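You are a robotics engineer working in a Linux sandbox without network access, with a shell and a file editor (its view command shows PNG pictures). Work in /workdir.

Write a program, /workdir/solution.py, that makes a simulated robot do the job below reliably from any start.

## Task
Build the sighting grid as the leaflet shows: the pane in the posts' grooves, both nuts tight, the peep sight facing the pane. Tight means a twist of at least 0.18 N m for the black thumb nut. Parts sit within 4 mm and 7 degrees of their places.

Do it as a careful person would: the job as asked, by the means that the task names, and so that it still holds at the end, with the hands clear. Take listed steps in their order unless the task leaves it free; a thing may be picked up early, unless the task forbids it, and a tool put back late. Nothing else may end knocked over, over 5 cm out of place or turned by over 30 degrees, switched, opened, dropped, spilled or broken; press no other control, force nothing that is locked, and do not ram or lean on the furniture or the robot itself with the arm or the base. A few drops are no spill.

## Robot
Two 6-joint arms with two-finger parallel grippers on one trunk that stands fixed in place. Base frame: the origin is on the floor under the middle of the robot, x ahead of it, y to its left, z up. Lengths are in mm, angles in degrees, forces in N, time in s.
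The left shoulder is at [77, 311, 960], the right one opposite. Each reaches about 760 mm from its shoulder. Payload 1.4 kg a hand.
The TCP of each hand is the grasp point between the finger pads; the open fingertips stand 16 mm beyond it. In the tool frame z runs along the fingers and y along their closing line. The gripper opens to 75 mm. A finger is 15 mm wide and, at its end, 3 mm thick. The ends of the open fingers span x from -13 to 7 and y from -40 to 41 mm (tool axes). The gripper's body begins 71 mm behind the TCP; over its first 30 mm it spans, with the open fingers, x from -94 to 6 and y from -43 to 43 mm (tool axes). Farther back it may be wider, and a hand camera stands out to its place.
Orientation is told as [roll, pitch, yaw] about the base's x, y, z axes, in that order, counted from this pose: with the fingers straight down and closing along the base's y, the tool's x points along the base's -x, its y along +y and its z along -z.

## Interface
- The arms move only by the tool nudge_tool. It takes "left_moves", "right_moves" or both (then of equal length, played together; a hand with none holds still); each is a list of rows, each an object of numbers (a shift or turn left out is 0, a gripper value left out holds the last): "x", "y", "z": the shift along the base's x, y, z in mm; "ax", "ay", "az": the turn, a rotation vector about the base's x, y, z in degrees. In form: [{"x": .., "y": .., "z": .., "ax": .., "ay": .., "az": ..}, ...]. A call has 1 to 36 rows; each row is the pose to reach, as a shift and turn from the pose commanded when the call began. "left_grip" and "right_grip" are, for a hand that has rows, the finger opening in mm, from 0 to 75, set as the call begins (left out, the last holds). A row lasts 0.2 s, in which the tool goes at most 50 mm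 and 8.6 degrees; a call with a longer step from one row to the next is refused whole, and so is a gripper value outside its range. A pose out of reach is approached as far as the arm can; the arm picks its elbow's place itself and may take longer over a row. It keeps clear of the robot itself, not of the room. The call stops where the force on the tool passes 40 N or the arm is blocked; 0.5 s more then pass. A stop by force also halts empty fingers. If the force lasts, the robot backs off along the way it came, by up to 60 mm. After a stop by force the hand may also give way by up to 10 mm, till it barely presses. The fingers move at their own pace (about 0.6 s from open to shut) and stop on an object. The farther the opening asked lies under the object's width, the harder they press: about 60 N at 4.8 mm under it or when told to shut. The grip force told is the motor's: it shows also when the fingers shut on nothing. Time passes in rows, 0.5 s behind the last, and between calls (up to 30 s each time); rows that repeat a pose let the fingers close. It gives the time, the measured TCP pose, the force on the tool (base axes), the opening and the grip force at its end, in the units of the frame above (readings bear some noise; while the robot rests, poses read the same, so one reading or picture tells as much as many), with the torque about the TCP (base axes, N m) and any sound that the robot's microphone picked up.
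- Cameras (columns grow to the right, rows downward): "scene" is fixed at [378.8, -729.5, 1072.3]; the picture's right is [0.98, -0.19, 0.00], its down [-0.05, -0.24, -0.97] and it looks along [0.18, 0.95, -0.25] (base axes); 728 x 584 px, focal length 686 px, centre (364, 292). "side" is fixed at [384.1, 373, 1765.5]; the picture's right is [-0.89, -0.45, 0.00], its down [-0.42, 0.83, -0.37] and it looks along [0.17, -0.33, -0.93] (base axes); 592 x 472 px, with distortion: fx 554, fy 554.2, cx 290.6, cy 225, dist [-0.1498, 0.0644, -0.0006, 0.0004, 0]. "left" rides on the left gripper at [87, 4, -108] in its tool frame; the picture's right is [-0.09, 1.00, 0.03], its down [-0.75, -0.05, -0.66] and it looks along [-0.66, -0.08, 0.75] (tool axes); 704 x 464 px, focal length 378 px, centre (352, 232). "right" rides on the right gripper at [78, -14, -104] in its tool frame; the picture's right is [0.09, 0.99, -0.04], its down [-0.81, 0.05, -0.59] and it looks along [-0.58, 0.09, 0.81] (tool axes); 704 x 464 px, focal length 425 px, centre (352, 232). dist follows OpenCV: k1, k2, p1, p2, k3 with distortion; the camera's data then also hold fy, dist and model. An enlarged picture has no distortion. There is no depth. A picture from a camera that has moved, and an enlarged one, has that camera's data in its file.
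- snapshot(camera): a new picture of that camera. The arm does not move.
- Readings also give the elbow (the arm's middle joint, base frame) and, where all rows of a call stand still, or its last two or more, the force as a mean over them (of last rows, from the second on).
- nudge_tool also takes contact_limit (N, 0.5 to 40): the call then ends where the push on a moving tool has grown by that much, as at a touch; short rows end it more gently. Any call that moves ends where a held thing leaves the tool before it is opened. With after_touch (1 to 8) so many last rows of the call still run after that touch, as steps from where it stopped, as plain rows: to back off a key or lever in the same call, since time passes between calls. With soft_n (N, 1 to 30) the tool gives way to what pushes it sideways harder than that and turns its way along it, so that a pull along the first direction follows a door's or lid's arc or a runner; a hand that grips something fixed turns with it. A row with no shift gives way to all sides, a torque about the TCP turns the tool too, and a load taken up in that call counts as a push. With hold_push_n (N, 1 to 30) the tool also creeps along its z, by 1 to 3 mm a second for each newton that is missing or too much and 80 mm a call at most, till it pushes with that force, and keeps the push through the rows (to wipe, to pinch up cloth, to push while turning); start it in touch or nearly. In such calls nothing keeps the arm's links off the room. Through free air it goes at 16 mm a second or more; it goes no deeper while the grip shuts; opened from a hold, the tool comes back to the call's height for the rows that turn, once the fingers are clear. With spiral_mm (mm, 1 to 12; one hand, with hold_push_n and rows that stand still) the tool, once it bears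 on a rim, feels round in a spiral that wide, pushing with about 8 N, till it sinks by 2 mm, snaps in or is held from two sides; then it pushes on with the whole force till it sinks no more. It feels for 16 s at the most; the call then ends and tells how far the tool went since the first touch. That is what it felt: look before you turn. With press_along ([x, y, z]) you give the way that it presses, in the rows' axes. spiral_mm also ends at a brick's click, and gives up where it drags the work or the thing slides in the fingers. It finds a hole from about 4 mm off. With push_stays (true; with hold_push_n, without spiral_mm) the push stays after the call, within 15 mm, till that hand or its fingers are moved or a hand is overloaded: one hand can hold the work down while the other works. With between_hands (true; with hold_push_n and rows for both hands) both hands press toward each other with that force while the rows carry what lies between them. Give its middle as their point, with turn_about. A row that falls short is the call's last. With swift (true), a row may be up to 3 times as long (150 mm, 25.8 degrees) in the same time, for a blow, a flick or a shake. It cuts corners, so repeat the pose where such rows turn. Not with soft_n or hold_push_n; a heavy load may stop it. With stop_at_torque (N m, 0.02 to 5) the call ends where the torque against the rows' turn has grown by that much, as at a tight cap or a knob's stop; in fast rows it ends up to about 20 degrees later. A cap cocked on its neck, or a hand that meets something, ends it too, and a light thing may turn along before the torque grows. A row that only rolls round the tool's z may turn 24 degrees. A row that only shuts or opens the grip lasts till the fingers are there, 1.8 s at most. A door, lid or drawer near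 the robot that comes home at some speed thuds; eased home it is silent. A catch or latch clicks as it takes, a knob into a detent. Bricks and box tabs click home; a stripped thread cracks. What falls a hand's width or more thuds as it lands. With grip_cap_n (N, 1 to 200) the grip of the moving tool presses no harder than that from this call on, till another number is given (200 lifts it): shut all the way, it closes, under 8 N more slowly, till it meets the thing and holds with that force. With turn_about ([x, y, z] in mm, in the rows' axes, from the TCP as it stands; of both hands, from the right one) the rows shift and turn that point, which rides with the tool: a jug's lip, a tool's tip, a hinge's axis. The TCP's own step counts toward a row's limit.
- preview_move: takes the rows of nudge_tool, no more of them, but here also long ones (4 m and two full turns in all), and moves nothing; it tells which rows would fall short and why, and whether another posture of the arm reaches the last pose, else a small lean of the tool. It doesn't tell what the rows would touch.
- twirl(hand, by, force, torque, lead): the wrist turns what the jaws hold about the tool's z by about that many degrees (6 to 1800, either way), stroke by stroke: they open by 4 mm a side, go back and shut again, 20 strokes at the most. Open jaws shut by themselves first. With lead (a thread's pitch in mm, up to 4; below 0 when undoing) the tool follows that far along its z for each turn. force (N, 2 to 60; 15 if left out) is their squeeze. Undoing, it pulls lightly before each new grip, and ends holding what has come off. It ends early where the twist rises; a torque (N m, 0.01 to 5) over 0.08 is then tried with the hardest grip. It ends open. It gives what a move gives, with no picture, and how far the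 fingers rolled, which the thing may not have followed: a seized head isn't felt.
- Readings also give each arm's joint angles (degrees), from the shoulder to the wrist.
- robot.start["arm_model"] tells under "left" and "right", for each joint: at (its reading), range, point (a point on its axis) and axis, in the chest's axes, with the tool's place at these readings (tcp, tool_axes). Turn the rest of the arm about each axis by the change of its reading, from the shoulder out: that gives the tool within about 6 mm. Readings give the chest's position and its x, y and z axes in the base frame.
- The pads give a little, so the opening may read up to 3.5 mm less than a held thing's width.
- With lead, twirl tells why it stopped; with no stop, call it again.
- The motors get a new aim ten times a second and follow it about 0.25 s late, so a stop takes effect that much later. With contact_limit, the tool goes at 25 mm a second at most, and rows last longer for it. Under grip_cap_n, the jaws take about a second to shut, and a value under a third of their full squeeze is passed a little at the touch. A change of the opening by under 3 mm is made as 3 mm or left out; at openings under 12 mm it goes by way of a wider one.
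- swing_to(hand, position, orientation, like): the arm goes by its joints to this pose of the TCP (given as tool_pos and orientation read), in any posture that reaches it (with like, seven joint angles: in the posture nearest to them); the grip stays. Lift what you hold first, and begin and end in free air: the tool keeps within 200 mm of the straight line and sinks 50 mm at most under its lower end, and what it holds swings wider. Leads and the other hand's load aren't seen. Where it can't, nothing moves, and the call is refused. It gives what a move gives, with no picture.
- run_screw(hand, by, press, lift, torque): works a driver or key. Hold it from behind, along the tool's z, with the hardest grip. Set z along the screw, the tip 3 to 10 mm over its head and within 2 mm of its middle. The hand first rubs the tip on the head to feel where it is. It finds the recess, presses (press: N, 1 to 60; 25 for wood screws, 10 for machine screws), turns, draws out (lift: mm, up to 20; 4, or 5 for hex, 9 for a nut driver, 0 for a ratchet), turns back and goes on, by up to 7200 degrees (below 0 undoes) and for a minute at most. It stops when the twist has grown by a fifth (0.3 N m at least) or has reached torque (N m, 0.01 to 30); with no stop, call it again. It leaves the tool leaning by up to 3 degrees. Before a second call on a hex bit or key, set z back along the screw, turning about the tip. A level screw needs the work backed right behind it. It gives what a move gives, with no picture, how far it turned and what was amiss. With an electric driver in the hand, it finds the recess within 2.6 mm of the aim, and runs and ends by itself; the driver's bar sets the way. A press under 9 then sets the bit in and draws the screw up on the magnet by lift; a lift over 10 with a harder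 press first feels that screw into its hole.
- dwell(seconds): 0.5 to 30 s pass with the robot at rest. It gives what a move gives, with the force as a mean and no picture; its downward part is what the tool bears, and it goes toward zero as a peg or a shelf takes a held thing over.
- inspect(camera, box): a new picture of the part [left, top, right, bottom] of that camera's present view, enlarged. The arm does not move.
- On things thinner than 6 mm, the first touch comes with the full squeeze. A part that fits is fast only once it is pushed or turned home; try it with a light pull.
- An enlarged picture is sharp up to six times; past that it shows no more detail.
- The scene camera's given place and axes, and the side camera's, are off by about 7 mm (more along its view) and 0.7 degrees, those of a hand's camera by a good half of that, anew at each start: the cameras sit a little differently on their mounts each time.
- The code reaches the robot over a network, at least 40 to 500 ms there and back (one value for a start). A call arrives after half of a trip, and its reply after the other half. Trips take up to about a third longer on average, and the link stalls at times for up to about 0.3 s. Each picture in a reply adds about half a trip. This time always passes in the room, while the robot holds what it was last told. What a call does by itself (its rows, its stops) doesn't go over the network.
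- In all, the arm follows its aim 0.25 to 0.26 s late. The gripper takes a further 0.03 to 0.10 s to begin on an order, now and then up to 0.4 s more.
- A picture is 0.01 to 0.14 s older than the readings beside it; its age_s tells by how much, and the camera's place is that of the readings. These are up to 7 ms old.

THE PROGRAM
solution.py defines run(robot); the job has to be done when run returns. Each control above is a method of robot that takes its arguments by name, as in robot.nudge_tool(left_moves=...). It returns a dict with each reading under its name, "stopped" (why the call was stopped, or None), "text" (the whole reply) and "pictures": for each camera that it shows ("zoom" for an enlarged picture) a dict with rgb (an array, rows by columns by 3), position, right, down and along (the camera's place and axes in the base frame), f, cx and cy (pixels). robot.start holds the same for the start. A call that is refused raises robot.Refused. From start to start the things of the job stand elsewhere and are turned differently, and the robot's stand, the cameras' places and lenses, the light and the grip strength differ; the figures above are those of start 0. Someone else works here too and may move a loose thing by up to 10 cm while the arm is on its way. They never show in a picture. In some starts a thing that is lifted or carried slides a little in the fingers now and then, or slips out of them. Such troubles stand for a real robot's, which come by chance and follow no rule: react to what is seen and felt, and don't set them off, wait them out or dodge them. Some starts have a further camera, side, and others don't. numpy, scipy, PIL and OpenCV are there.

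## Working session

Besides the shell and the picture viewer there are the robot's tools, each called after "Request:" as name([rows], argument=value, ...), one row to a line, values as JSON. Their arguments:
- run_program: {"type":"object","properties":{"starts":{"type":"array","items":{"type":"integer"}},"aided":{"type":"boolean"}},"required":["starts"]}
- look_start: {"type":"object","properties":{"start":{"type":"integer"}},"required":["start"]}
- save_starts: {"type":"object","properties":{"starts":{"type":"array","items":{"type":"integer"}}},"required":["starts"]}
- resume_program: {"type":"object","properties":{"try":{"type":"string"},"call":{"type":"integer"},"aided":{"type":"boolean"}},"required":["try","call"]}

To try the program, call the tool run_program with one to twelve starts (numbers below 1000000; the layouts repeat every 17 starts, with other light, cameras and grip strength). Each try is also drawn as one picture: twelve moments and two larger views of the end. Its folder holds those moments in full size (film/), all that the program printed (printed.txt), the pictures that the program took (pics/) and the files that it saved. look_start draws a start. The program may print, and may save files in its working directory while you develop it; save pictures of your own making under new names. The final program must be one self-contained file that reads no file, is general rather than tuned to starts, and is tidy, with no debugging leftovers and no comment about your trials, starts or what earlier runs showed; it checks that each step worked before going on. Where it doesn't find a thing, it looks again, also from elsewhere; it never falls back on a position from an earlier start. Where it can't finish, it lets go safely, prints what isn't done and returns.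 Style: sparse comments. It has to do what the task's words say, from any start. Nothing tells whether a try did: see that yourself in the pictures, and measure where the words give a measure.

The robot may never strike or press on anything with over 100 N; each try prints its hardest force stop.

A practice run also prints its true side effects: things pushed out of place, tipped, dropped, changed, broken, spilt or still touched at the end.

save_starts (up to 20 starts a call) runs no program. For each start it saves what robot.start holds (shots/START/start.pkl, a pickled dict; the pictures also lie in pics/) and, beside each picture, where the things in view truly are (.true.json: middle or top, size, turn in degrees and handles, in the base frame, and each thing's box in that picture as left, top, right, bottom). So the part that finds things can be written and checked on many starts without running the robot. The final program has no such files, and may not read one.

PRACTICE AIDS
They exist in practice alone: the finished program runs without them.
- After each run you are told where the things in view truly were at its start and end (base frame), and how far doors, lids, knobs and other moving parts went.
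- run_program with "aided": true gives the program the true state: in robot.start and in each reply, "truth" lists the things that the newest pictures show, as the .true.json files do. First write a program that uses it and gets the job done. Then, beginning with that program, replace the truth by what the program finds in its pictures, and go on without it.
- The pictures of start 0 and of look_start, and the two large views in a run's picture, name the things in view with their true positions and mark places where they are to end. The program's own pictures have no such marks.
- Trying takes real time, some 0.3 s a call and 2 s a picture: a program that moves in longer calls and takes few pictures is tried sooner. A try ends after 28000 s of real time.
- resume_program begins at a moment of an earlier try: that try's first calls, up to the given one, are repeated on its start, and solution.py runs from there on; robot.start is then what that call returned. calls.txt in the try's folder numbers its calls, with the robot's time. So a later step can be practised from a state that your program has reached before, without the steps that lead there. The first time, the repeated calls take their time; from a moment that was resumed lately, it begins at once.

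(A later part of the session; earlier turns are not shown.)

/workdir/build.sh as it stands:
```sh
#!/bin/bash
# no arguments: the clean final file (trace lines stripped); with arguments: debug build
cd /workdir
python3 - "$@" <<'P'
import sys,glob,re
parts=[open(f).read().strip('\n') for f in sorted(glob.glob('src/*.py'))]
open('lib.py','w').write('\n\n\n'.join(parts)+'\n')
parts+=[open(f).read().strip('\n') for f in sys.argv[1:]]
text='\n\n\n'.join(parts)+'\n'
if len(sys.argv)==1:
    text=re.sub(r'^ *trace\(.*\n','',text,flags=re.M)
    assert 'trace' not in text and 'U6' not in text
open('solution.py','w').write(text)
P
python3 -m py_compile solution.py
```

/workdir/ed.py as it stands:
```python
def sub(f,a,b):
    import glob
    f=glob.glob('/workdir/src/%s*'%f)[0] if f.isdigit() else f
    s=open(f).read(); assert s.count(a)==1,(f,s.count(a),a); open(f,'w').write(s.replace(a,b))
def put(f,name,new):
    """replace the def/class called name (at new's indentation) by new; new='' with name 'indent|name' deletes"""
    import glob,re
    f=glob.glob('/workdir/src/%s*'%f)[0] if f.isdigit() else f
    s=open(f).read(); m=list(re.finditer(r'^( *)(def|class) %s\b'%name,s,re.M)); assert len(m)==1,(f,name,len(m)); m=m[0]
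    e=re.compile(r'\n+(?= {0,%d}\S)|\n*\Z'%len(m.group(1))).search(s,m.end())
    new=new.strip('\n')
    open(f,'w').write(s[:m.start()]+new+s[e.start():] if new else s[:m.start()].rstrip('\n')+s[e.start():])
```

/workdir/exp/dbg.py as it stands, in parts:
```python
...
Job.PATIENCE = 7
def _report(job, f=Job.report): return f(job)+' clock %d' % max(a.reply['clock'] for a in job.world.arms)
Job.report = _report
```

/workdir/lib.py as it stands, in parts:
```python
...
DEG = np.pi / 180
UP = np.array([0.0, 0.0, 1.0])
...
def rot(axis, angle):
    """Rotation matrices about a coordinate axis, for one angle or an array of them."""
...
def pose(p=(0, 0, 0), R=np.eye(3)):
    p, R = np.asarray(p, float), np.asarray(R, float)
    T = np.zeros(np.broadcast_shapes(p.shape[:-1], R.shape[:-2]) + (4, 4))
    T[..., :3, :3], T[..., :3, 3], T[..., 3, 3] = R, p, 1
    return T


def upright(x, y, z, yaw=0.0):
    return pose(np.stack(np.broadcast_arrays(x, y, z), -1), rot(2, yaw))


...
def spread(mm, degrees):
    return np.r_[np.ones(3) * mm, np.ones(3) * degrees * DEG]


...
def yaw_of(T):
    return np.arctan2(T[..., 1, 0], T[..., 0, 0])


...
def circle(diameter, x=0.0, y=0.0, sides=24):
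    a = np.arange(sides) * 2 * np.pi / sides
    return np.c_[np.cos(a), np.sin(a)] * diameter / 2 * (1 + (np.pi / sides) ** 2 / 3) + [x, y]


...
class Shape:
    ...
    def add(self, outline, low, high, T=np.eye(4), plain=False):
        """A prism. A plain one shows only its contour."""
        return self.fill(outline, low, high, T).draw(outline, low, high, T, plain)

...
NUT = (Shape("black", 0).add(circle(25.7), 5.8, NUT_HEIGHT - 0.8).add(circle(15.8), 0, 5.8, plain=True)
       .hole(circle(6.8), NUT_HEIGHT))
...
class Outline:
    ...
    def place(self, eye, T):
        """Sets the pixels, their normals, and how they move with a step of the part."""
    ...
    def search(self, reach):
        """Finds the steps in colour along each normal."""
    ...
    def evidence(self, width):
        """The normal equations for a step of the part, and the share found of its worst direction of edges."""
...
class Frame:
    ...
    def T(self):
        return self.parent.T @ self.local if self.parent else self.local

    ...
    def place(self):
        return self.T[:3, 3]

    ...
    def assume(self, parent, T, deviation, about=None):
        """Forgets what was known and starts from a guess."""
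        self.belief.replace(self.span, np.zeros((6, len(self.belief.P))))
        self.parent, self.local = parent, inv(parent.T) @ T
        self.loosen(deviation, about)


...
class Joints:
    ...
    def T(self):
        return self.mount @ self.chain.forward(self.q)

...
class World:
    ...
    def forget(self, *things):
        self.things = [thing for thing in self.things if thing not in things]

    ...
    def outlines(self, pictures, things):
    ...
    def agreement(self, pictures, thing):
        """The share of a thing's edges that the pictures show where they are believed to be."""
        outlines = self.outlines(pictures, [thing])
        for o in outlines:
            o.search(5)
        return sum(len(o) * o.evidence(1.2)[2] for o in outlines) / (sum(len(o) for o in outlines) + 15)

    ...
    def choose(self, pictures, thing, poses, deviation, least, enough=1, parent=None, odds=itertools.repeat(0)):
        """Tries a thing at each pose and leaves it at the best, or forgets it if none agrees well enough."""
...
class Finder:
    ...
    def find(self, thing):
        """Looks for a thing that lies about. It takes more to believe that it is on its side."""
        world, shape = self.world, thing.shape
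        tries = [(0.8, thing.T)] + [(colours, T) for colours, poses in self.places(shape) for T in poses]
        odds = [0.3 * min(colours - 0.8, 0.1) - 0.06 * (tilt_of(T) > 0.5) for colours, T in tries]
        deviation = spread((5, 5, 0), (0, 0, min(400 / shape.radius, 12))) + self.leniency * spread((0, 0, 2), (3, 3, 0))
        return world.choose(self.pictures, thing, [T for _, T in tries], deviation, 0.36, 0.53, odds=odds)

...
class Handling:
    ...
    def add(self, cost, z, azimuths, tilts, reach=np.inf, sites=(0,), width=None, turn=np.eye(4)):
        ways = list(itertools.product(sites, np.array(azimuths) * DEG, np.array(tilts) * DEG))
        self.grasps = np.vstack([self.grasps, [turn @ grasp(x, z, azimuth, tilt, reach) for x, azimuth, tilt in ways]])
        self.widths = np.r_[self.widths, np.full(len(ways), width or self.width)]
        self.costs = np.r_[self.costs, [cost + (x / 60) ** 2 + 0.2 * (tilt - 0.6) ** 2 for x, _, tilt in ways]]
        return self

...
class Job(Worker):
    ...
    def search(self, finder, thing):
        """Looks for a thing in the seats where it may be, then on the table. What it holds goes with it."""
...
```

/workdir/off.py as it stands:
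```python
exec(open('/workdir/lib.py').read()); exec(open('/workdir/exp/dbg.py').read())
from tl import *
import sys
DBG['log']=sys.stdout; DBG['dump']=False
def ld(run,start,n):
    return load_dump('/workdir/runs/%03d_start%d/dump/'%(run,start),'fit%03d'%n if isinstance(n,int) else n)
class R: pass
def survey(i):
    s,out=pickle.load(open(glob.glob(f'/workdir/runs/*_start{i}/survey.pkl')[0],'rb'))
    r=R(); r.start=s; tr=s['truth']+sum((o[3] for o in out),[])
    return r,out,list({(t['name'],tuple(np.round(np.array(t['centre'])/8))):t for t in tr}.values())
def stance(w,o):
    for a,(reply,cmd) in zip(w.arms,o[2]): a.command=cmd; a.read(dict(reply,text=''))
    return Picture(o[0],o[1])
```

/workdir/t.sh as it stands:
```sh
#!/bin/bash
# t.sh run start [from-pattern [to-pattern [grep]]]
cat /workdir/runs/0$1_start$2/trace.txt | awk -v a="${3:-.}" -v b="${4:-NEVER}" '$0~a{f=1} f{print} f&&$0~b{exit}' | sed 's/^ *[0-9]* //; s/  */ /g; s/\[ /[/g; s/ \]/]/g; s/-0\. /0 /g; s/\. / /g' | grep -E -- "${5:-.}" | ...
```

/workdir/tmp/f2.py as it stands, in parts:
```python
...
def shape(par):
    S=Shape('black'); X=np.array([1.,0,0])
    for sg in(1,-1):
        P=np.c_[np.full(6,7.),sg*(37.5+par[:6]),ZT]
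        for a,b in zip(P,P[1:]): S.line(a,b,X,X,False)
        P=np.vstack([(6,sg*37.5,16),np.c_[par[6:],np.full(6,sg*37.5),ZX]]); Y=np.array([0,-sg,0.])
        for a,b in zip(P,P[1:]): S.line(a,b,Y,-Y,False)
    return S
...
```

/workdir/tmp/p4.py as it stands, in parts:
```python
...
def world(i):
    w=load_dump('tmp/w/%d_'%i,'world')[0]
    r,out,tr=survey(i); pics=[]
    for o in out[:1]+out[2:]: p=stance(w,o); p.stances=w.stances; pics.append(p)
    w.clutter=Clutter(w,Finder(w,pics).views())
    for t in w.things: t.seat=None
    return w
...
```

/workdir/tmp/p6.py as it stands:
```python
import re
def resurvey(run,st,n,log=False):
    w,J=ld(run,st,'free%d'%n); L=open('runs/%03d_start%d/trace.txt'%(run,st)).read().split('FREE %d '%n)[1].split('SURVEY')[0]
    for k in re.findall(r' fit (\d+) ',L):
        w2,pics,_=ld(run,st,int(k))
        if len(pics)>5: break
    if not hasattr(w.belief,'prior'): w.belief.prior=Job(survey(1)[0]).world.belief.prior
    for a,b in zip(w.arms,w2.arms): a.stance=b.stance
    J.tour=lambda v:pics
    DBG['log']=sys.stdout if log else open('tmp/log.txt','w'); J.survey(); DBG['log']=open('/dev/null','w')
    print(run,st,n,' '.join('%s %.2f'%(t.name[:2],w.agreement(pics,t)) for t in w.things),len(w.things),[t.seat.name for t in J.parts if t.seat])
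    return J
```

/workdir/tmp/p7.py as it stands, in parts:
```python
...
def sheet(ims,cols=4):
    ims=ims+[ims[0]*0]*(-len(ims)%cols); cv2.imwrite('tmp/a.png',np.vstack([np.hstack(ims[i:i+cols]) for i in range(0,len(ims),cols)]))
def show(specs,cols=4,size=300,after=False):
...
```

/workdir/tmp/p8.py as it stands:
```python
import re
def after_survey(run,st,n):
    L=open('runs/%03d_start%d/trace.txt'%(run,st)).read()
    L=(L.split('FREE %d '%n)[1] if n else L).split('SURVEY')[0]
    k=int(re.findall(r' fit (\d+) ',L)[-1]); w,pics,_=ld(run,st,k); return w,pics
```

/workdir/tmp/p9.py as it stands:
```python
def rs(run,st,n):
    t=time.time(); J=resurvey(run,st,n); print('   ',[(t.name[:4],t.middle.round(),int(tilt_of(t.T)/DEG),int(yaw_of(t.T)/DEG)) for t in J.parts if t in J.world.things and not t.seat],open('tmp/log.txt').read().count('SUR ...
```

```bash
cd /workdir && export OMP_NUM_THREADS=1 OPENBLAS_NUM_THREADS=1
cat > tmp/dup.py <<'E'
_ld=ld
def ld(run,st,n):
    r=_ld(run,st,n)
    if isinstance(n,str):
        w=r[0]; seen=set()
        for t in list(w.things):
            if t.seat and t.seat.name in seen: w.forget(t); t.seat=None; t.assume(w.table,w.table.T,np.zeros(6))
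            elif t.seat: seen.add(t.seat.name)
    return r
E
(cat tmp/p5.py tmp/dup.py tmp/p6.py tmp/p9.py | sed 's/log.txt/log1.txt/'; echo "J=rs(40,26,4); print(sim(J))")|timeout 570 python3 - > tmp/c1.txt 2>&1 &
(cat tmp/p5.py tmp/dup.py tmp/p6.py tmp/p9.py; echo "J=rs(40,22,3); print(sim(J))")|timeout 570 python3 - > tmp/c2.txt 2>&1; wait; cat tmp/c1.txt tmp/c2.txt; grep 'guess post' tmp/log.txt | sort -t' ' -k1,1 | awk '{print $NF, $0}' | sort -rn | head -5;  grep 'guess nut' tmp/log1.txt | awk '{print $NF, $0}' | sort -rn | head -5; grep marks tmp/log.txt
```

```text
40 26 4 ba 0.60 pa 0.68 po 0.65 po 0.57 po 0.49 pa 0.38 nu 0.58 st 0.58 pe 0.54 ra 0.63 10 ['in socket 2', 'in socket 1', 'in the grooves', 'on the posts', 'on stud 1']
    [('stem', array([632., -77., 765.]), 0, 61), ('peep', array([693., 195., 760.]), 0, -168)] 3 tours 67 s
***the part that goes on stud 2 is not found within reach
40 22 3 ba 0.63 pa 0.54 po 0.59 po 0.61 pa 0.56 ra 0.58 nu 0.62 nu 0.62 pe 0.55 po 0.47 10 ['in socket 1', 'in place 1 of the pane holder']
    [('post', array([346., 147., 762.]), 81, 5), ('rail', array([360., -22., 749.]), 0, 82), ('nut', array([ 350., -214.,  749.]), 0, 20), ('nut', array([ 388., -292.,  749.]), 0, 17), ('peep', array([502., 199., 762.]), 0, 18)] 3 tours 159 s
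post 1.6l60 pane 0.5r40 rail 0.7r40 nut 0.5r40 Sr5/225 nut 0.6r45 Sl10/205 ***the part that goes in the base is not found within reach
0.48    78 guess post [347. 148. 763.] 81 5 0.48
0.3    79 guess post [361. 148. 765.] 81 5 0.3
0.18    82 guess post [ 475. -517.  753.] 90 -148 0.18
0.18    22 guess post [ 476. -516.  754.] 90 37 0.18
0.16    82 guess post [ 470. -506.  751.] 91 -53 0.16
0.27    29 guess nut [480.  36. 751.] 95 -16 0.27
0.27    29 guess nut [479.  35. 751.] 93 -16 0.27
0.26    52 guess nut [479.  35. 750.] 92 -14 0.26
0.26    51 guess nut [479.  35. 751.] 93 -14 0.26
0.26    51 guess nut [478.  32. 751.] 7 -18 0.26
   85 marks post [ 0.   -1.36 -5.81 -3.23]
```

```bash
cd /workdir && export OMP_NUM_THREADS=1 OPENBLAS_NUM_THREADS=1; cat tmp/p7.py; grep nut runs/040_start26/truth.txt | sed -n 1,12p; grep 'guess nut .4[78]' tmp/log1.txt | head -20
(cat tmp/p5.py tmp/p8.py; cat <<'E'
w,pics=after_survey(40,26,4)
n=[t for t in w.things if t.shape is NUT][-1]
for yaw in (-16,164):
    w.choose(pics,n,[upright(480,36,w.table.place[2],yaw*DEG)@NUT.rests[2][0]],spread((3,3,1),(2,2,12)),0)
    print(n.middle,yaw_of(n.T)/DEG,w.agreement(pics,n))
ims=[]
for o in w.outlines(pics,[n]):
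    o.search(5); q=o.evidence(1.2)[2]; c=o.pixels.mean(0); im=cv2.getRectSubPix(o.picture.rgb[...,::-1].copy(),(80,80),tuple(map(float,c))); im=cv2.resize(im,(320,320),interpolation=cv2.INTER_CUBIC)
    for u,v in (o.pixels-c+40)*4: cv2.circle(im,(int(u),int(v)),1,(255,0,255),-1)
    cv2.putText(im,'%s %.2f'%(o.picture.camera,q),(5,20),0,.6,(0,255,255)); ims.append(im)
ims+=[ims[0]*0]*(-len(ims)%4); cv2.imwrite('tmp/a.png',np.vstack([np.hstack(ims[i:i+4]) for i in range(0,len(ims),4)]))
E
)|python3 -
```

```text
def crop(w,p,t,size=300,pad=1.5):
    o=w.outlines([p],[t]); im=p.rgb[...,::-1]
    P=p.project(apply(inv(w.eye(p))@t.T,t.shape.corners)); c=(P.min(0)+P.max(0))/2; r=max(np.ptp(P,axis=0).max()/2*pad,20); k=size/2/r
    im=cv2.warpAffine(im,np.array([[k,0,size/2-k*c[0]],[0,k,size/2-k*c[1]]]),(size,size),flags=cv2.INTER_CUBIC)
    for x in o:
        x.search(5); wt=x.match(1.2*max(1,.3*x.scale.mean()))[1]
        for (u,v),g in zip((x.pixels-c)*k+size/2,wt): cv2.circle(im,(int(u*16),int(v*16)),16,(0,255,0) if g>.3 else (255,0,255),-1,16,4)
    return im
def sheet(ims,cols=4):
    ims=ims+[ims[0]*0]*(-len(ims)%cols); cv2.imwrite('tmp/a.png',np.vstack([np.hstack(ims[i:i+cols]) for i in range(0,len(ims),cols)]))
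def show(specs,cols=4,size=300,after=False):
    ims=[]
    for run,st,n in specs:
        w,pics,things=ld(run,st,n)
        if after: w.fit(pics,*things)
        ims+=[crop(w,p,things[0],size) for p in pics]
    sheet(ims,cols)
2  black thumb nut [379.0, -325.0, 748.0] 143.0 0
2  black thumb nut [398.0, -233.0, 748.0] -34.0 0
227  black thumb nut [398.0, -233.0, 763.0] -34.0 0
228  black thumb nut [544.0, -22.0, 928.0] -31.0 3
230  black thumb nut [485.0, 35.0, 752.0] 163.0 90
469  black thumb nut [379.0, -325.0, 763.0] 143.0 0
470  black thumb nut [541.0, -27.0, 924.0] -137.0 1
475  black thumb nut [541.0, -25.0, 910.0] -137.0 1
477  black thumb nut [543.0, -24.0, 911.0] -138.0 1
481  black thumb nut [543.0, -25.0, 901.0] -138.0 1
483  black thumb nut [543.0, -23.0, 901.0] -138.0 0
490  black thumb nut [543.0, -23.0, 899.0] 56.0 0
    7 guess nut [480.  33. 746.] 0 -9 0.2
    7 guess nut [481.  31. 746.] 180 0 0.15
    7 guess nut [479.  35. 751.] 90 -14 0.25
    7 guess nut [480.  31. 752.] 90 177 0.19
    8 guess nut [480.  36. 751.] 89 -14 0.25
    8 guess nut [478.  29. 751.] 90 160 0.21
    8 guess nut [478.  32. 751.] 90 148 0.17
    8 guess nut [480.  35. 751.] 90 -21 0.24
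    8 guess nut [481.  29. 751.] 90 -150 0.14
    8 guess nut [479.  23. 752.] 89 9 0.2
    9 guess nut [489. 486. 751.] 90 24 -0.04
    9 guess nut [483. 490. 751.] 90 -131 0.02
   14 guess nut [488. 485. 751.] 90 33 -0.04
   15 guess nut [482. 489. 751.] 90 -127 0.01
   15 guess nut [483. 476. 751.] 89 70 -0.03
   15 guess nut [486. 481. 751.] 90 -90 -0.02
   15 guess nut [486. 481. 751.] 90 67 -0.07
   15 guess nut [486. 481. 751.] 90 -112 -0.04
   15 guess nut [488. 487. 746.] 0 -4 0.01
   16 guess nut [483. 495. 751.] 89 71 -0.01
[481.21  35.48 751.98] -15.025040480606064 0.32548355827467707
[479.    29.28 752.02] 161.55238665666704 0.2949875207109743
```

View /workdir/tmp/a.png

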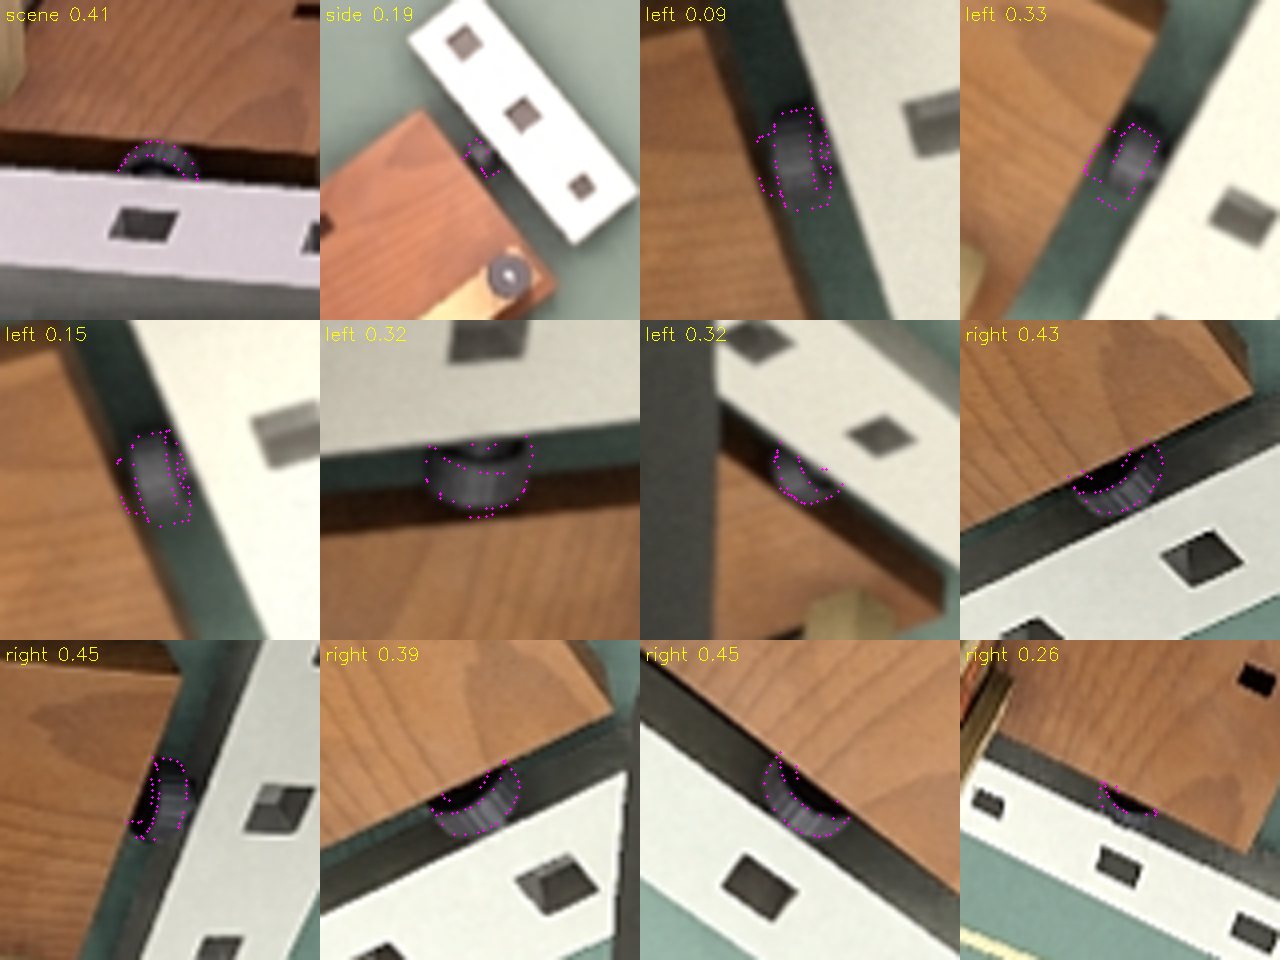

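```bash
cd /workdir && python3 - <<'E'
from ed import *
sub('65','''        return world.choose(self.pictures, thing, [T for _, T in tries], deviation, 0.36, 0.53, odds=odds)''','''        if world.choose(self.pictures, thing, [T for _, T in tries], deviation, 0.36, 0.53, odds=odds) and abs(thing.T[2, 2]) < 0.5:
            end_for_end = pose(np.sum(shape.boxes[0], 0) * UP, rot(0, np.pi))
            world.choose(self.pictures, thing, [thing.T, thing.T @ end_for_end], deviation / 2, 0.25)
        return thing in world.things''')
E
./build.sh exp/dbg.py; export OMP_NUM_THREADS=1 OPENBLAS_NUM_THREADS=1
(cat tmp/p5.py tmp/dup.py tmp/p6.py tmp/p9.py; echo "J=rs(40,22,3); print(sim(J))")|timeout 570 python3 - > tmp/c2.txt 2>&1 &
./t.sh 42 1006 '===== rail on the base' 'FREE' | cut -c1-190 | head -12; grep rail runs/042_start1006/truth.txt | head -3
for s in 1007 1008 1009 1011 1012 1014; do echo == $s; ./t.sh 42 $s . NEVER '=====|SETBACK' | sed 's/===== //; s/clock //; s/tilt //' | tr '\n' '|' | cut -c1-900; echo; done; wait; cat tmp/c2.txt
```

```text
===== rail on the base right 3.3 tilt 40 clock 53.4
 fit 106 all right base 0.55 lder 0.86 pane 0.82 rail 0.03 nut 0.48 ight 0.58
 fit 107 inger ri:83/0.44 ri:83/0.50 [0 -0.1 0 0 0 0.]
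 fit 108 rail ri:147/0.01 [0 0 0 0 0 0.]
 fit 109 rail ri:126/0.00 sc:207/0.01 si:64/0.00 [0 0 0 0 0 0.]
 fit 110 rail ri:116/0.00 sc:188/0.00 si:58/0.00 [0 0 0 0 0 0.]
SETBACK the rail is not where it was
FREE 1 clock 100.6
2  top rail [218.0, 142.0, 741.0] -85.0 0
105  top rail [234.0, 91.0, 741.0] -84.0 0
146  top rail [236.0, 88.0, 758.0] -85.0 0
== 1007
post in socket 1 right 1.7 64 60.8|post in socket 2 right 0.5 54 164.8|pane in the grooves right 2.6 59 259.4|rail on the posts right 1.6 50 367.0|nut on stud 1 right 0.8 50 441.1|SETBACK the nut is not where it was|nut on stud 1 right 0.8 49 520.5|screw left 60 arc 85 567.5|nut on stud 2 right 1.1 50 1013.2|screw right 40 arc 130 1089.8|stem in the base right 0.5 40 1407.6|peep sight on the stem right 1.2 24 1468.2|

== 1008
post in socket 1 left 0.6 45 51.5|post in socket 2 left 0.3 40 138.1|pane in the grooves right 0.5 35 198.5|rail on the posts right 0.7 40 296.5|nut on stud 1 right 0.5 34 371.8|screw right 0 arc 230 442.0|nut on stud 2 right 0.6 44 681.4|screw left 10 arc 220 717.1|stem in the base right 0.9 39 1017.0|peep sight on the stem left 2.4 35 1372.0|

== 1009
post in socket 1 left 0.8 74 57.7|post in socket 2 right 0.4 49 153.9|pane in the grooves right 4.2 75 215.8|rail on the posts right 3.5 40 296.3|nut on stud 1 left 0.8 49 361.1|screw left 60 arc 90 424.9|nut on stud 2 right 0.8 45 812.0|screw right 50 arc 120 876.6|stem in the base right 0.5 44 1208.5|peep sight on the stem left 1.3 50 1264.8|

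== 1011
peep sight on the table left 1.0 40 62.5|post in socket 1 left 0.3 25 117.5|post in socket 2 left 0.4 39 204.5|pane in the grooves left 1.1 50 305.0|rail on the posts left 0.7 35 412.5|nut on stud 1 left 0.5 44 508.9|screw left 0 arc 230 596.3|nut on stud 2 left 0.6 44 863.1|screw left 25 arc 140 941.2|stem in the base left 0.7 25 1256.3|peep sight on the stem left 0.9 35 1342.8|

== 1012
post in socket 1 left 0.3 59 55.9|post in socket 2 right 0.4 44 150.2|pane in the grooves right 0.5 40 223.9|rail on the posts right 0.7 40 304.4|nut on stud 1 right 0.6 50 391.8|screw right 45 arc 120 464.4|nut on stud 2 right 0.5 39 797.5|screw right 5 arc 225 873.9|stem in the base right 0.8 49 1116.5|peep sight on the stem left 2.0 50 1183.5|

== 1014
nut on the table right 1.9 45 53.7|post in socket 1 left 0.3 45 104.4|post in socket 2 right 0.4 70 184.3|pane in the grooves left 4.0 80 274.1|rail on the posts left 1.1 50 370.6|nut on stud 1 left 0.6 49 452.3|screw left 40 arc 135 533.2|nut on stud 2 right 0.6 49 845.8|screw right 50 arc 125 979.2|stem in the base left 0.5 45 1308.3|peep sight on the stem left 1.1 49 1398.8|

40 22 3 ba 0.64 pa 0.54 po 0.61 po 0.62 pa 0.56 ra 0.59 nu 0.63 nu 0.64 pe 0.55 po 0.59 10 ['in socket 1', 'in place 1 of the pane holder']
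    [('post', array([334., 147., 761.]), 98, 5), ('rail', array([360., -22., 749.]), 0, 82), ('nut', array([ 350., -214.,  749.]), 0, 20), ('nut', array([ 388., -293.,  749.]), 0, 17), ('peep', array([502., 199., 762.]), 0, 18)] 3 tours 158 s
post> 6.6r90 post 0.6l35 pane 0.5r40 rail 0.7r40 nut 0.5r40 Sr5/225 nut 0.6r45 Sl10/205 ***the part that goes in the base is not found within reach
```

```bash
cd /workdir && ./t.sh 42 1008 '===== stem' '===== peep' 'aim|lower|entered|seen|RESULT|in hand|home|opening' | cut -c1-170 | head -70; grep stem runs/042_start1008/truth.txt | cut -c1-80| tr '\n' '|'
```

```text
opening 17.4 22.5
in hand [2.32 0.13 -2.21 -0.54 0.08 0.5] 17.4
 aim 9.400774512284855 [6.91 1.3 1.25 0.96 -0.75 -0.06] doubt [0.06 0.08 0.05 0.15 0.14 0.31]
 aim 3.5883193525417174 [2.71 1.76 2.24 1.01 0.69 0.31] doubt [0.06 0.08 0.05 0.15 0.14 0.3]
 aim 1.3655680045682197 [0.26 -0.71 -0.34 0.7 1.31 0.58] doubt [0.06 0.08 0.05 0.15 0.15 0.31]
 aim 1.5040867695863798 [0.18 -0.94 -0.43 -0.2 1.2 0.47] doubt [0.06 0.08 0.05 0.16 0.15 0.3]
 lower [2.36 2.73] [0 -0.75 -2.55 0.33 1.29 0.17]
 lower [0.74 1.08] [3.14 -4.56 -0.91 0.38 1.2 -0.2]
 lower [0.75 1.11] [2.73 -4.22 -0.93 0.36 1.27 -0.22]
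 lower [0.73 1.1] [2.67 -4.34 -0.91 0.36 1.3 -0.19]
 entered [0.76 0.8]
 seen [0.67 0.79] [-1.83 4.72 0.73 0.45 -0.49 0.08]
 aim 5.77817375048618 [3.31 -0.12 -1.93 0.62 -0.45 -0.48] doubt [0.07 0.1 0.06 0.16 0.15 0.31]
 aim 0.7933341825861346 [-0.36 -0.4 -1.01 -0.57 0.88 0.21] doubt [0.07 0.09 0.05 0.16 0.15 0.31]
 lower [3.87 4.17] [-1.44 -0.89 -4.02 -0.7 1.18 0.21]
 lower [-0.27 -0.07] [1.16 -0.44 0.17 -0.52 0.76 0.17]
 lower [-0.24 -0.01] [1 -1.33 0.13 -0.59 0.9 0.08]
 lower [-0.37 -0.13] [0.9 -1.61 0.25 -0.59 0.94 0.05]
 entered [-0.01 0.04]
 seen [0.18 0.28] [-0.53 1.25 0.23 -0.03 -0.35 -0.58]
 aim 4.69660251198121 [3.15 0.61 -0.19 0.31 -0.43 0.2] doubt [0.07 0.09 0.06 0.15 0.15 0.31]
 aim 1.9346752447100377 [-0.14 0.56 2.39 0.52 1.13 0.57] doubt [0.06 0.09 0.06 0.15 0.14 0.32]
 aim 2.7988264746636773 [0.03 -1.91 -0.1 0.41 1.27 0.14] doubt [0.06 0.08 0.05 0.17 0.14 0.31]
 aim 4.078920869748969 [1.7 -2.3 1.05 -0.11 1.17 0.15] doubt [0.06 0.08 0.05 0.15 0.15 0.3]
 lower [2.27 2.72] [-2.19 -0.32 -2.49 -0.03 1.59 0.51]
 lower [-0.09 0.27] [0.98 -2.16 -0.09 0.15 1.28 0.21]
 lower [-0.37 -0.01] [1.44 -2.99 0.19 0.13 1.29 0.11]
 lower [-0.37 -0.01] [1.53 -3.08 0.19 0.14 1.28 0.1]
 entered [-0.12 0.]
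 seen [-0.2 -0.11] [0.92 0.86 -0.15 0.47 -0.37 -0.5]
 aim 2.8832766556643517 [2.3 1.48 2.27 0.77 -0.16 0.25] doubt [0.07 0.09 0.05 0.15 0.14 0.31]
 aim 4.863331963889467 [2.41 -2.32 -0.22 0.16 1.17 -0.4] doubt [0.06 0.09 0.05 0.16 0.15 0.3]
 aim 2.4357661173109295 [2.19 -0.06 1.94 0.04 0.83 0.43] doubt [0.06 0.08 0.05 0.16 0.14 0.33]
 aim 1.8006721757110151 [0.48 1.29 0.84 0.24 0.83 0.61] doubt [0.06 0.08 0.05 0.15 0.15 0.31]
 lower [1.96 2.43] [-1.61 -0.28 -2.2 0.68 1.6 0.44]
 lower [-0.52 -0.13] [-0.15 -0.58 0.33 0.71 1.32 0.32]
 lower [-1.15 -0.77] [1.07 -1.85 0.96 0.72 1.28 0.16]
 lower [-4.24 -3.75] [1.03 -1.97 3.99 0.94 1.65 0.16]
 entered [-7.01 -6.86]
 seen [-6.8 -6.64] [-0.07 -0.08 -6.72 -0.16 -0.55 -0.22]
 home [0.97 1.07] [-0.03 -0.64 -3.02 -0.05 0.38 0.12]
RESULT stem [0.02 0.25 0.72 -0.07 -0.08 0.25] [0.67 0.7]
2  sight stem [289.0, 165.0, 760.0] 36.0 0|268  sight stem [286.0, 165.0, 777.0] 37.0 0|269  sight stem [531.0, -25.0, 795.0] -7.0 1|273  sight stem [530.0, -25.0, 783.0] -6.0 1|275  sight stem [533.0, -26.0, 782.0] -7.0 1|277  sight stem [536.0, -24.0, 784.0] -7.0 2|281  sight stem [533.0, -21.0, 782.0] -6.0 0|283  sight stem [533.0, -24.0, 786.0] -6.0 1|285  sight stem [537.0, -25.0, 785.0] -6.0 1|287  sight stem [535.0, -24.0, 781.0] -6.0 1|289  sight stem [534.0, -25.0, 784.0] -6.0 1|291  sight stem [536.0, -25.0, 782.0] -6.0 2|295  sight stem [534.0, -22.0, 783.0] -6.0 1|307  sight stem [535.0, -25.0, 774.0] -6.0 1|309  sight stem [536.0, -25.0, 766.0] -6.0 0|
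```

```bash
cd /workdir && for s in 1005 1007 1008 1009 1010 1011 1012 1013 1014 1016; do echo -n "$s "; ./t.sh 42 $s . NEVER '===== screw|nudge|stroke True' | awk '/screw/{printf "| t%s ", $5} /nudge/{printf "%s%s ", ($2==0?"f":""), $3} /stroke/{printf "[%s] ", $3}'; echo; done; python3 - <<'E'
from ed import *
sub('exp/dbg.py',"+' clock %d' % max(a.reply['clock'] for a in job.world.arms)","+' rss %d' % (__import__('resource').getrusage(0).ru_maxrss/1024)")
E
./build.sh exp/dbg.py; rm -rf runs/040_*/pics runs/03*/pics runs/042_*/pics; du -sh runs
```

```text
1005 | t0 [0.7] f0.05 0.45 0.5 | t20 [-0.6] f0.11 0.4 0.49 
1007 | t60 [0.7] f0.11 0.4 0.54 | t40 [1.0] f0.06 0.37 0.49 
1008 | t0 [0.8] f0.07 0.43 0.53 | t10 [1.3] f0.09 0.4 0.51 
1009 | t60 [1.0] f0.1 0.46 0.51 | t50 [0.8] f0.13 0.4 0.53 
1010 | t5 [1.1] f0.03 0.44 0.48 | t10 [2.5] f0.07 0.43 0.5 
1011 | t0 [-0.3] f0.04 0.39 0.55 | t25 [1.1] f0.05 0.37 0.48 
1012 | t45 [1.4] f0.06 0.36 0.55 | t5 [1.5] f0.06 0.4 0.52 
1013 | t45 [1.0] f0.12 0.37 0.48 | t35 [1.2] f0.05 0.46 0.61 
1014 | t40 [1.2] f0.06 0.41 0.46 | t50 [1.1] f0.11 0.36 0.42 
1016 | t40 [2.3] f0.14 0.41 0.45 | t45 [0.7] f0.05 0.38 0.57 
13G	runs
```

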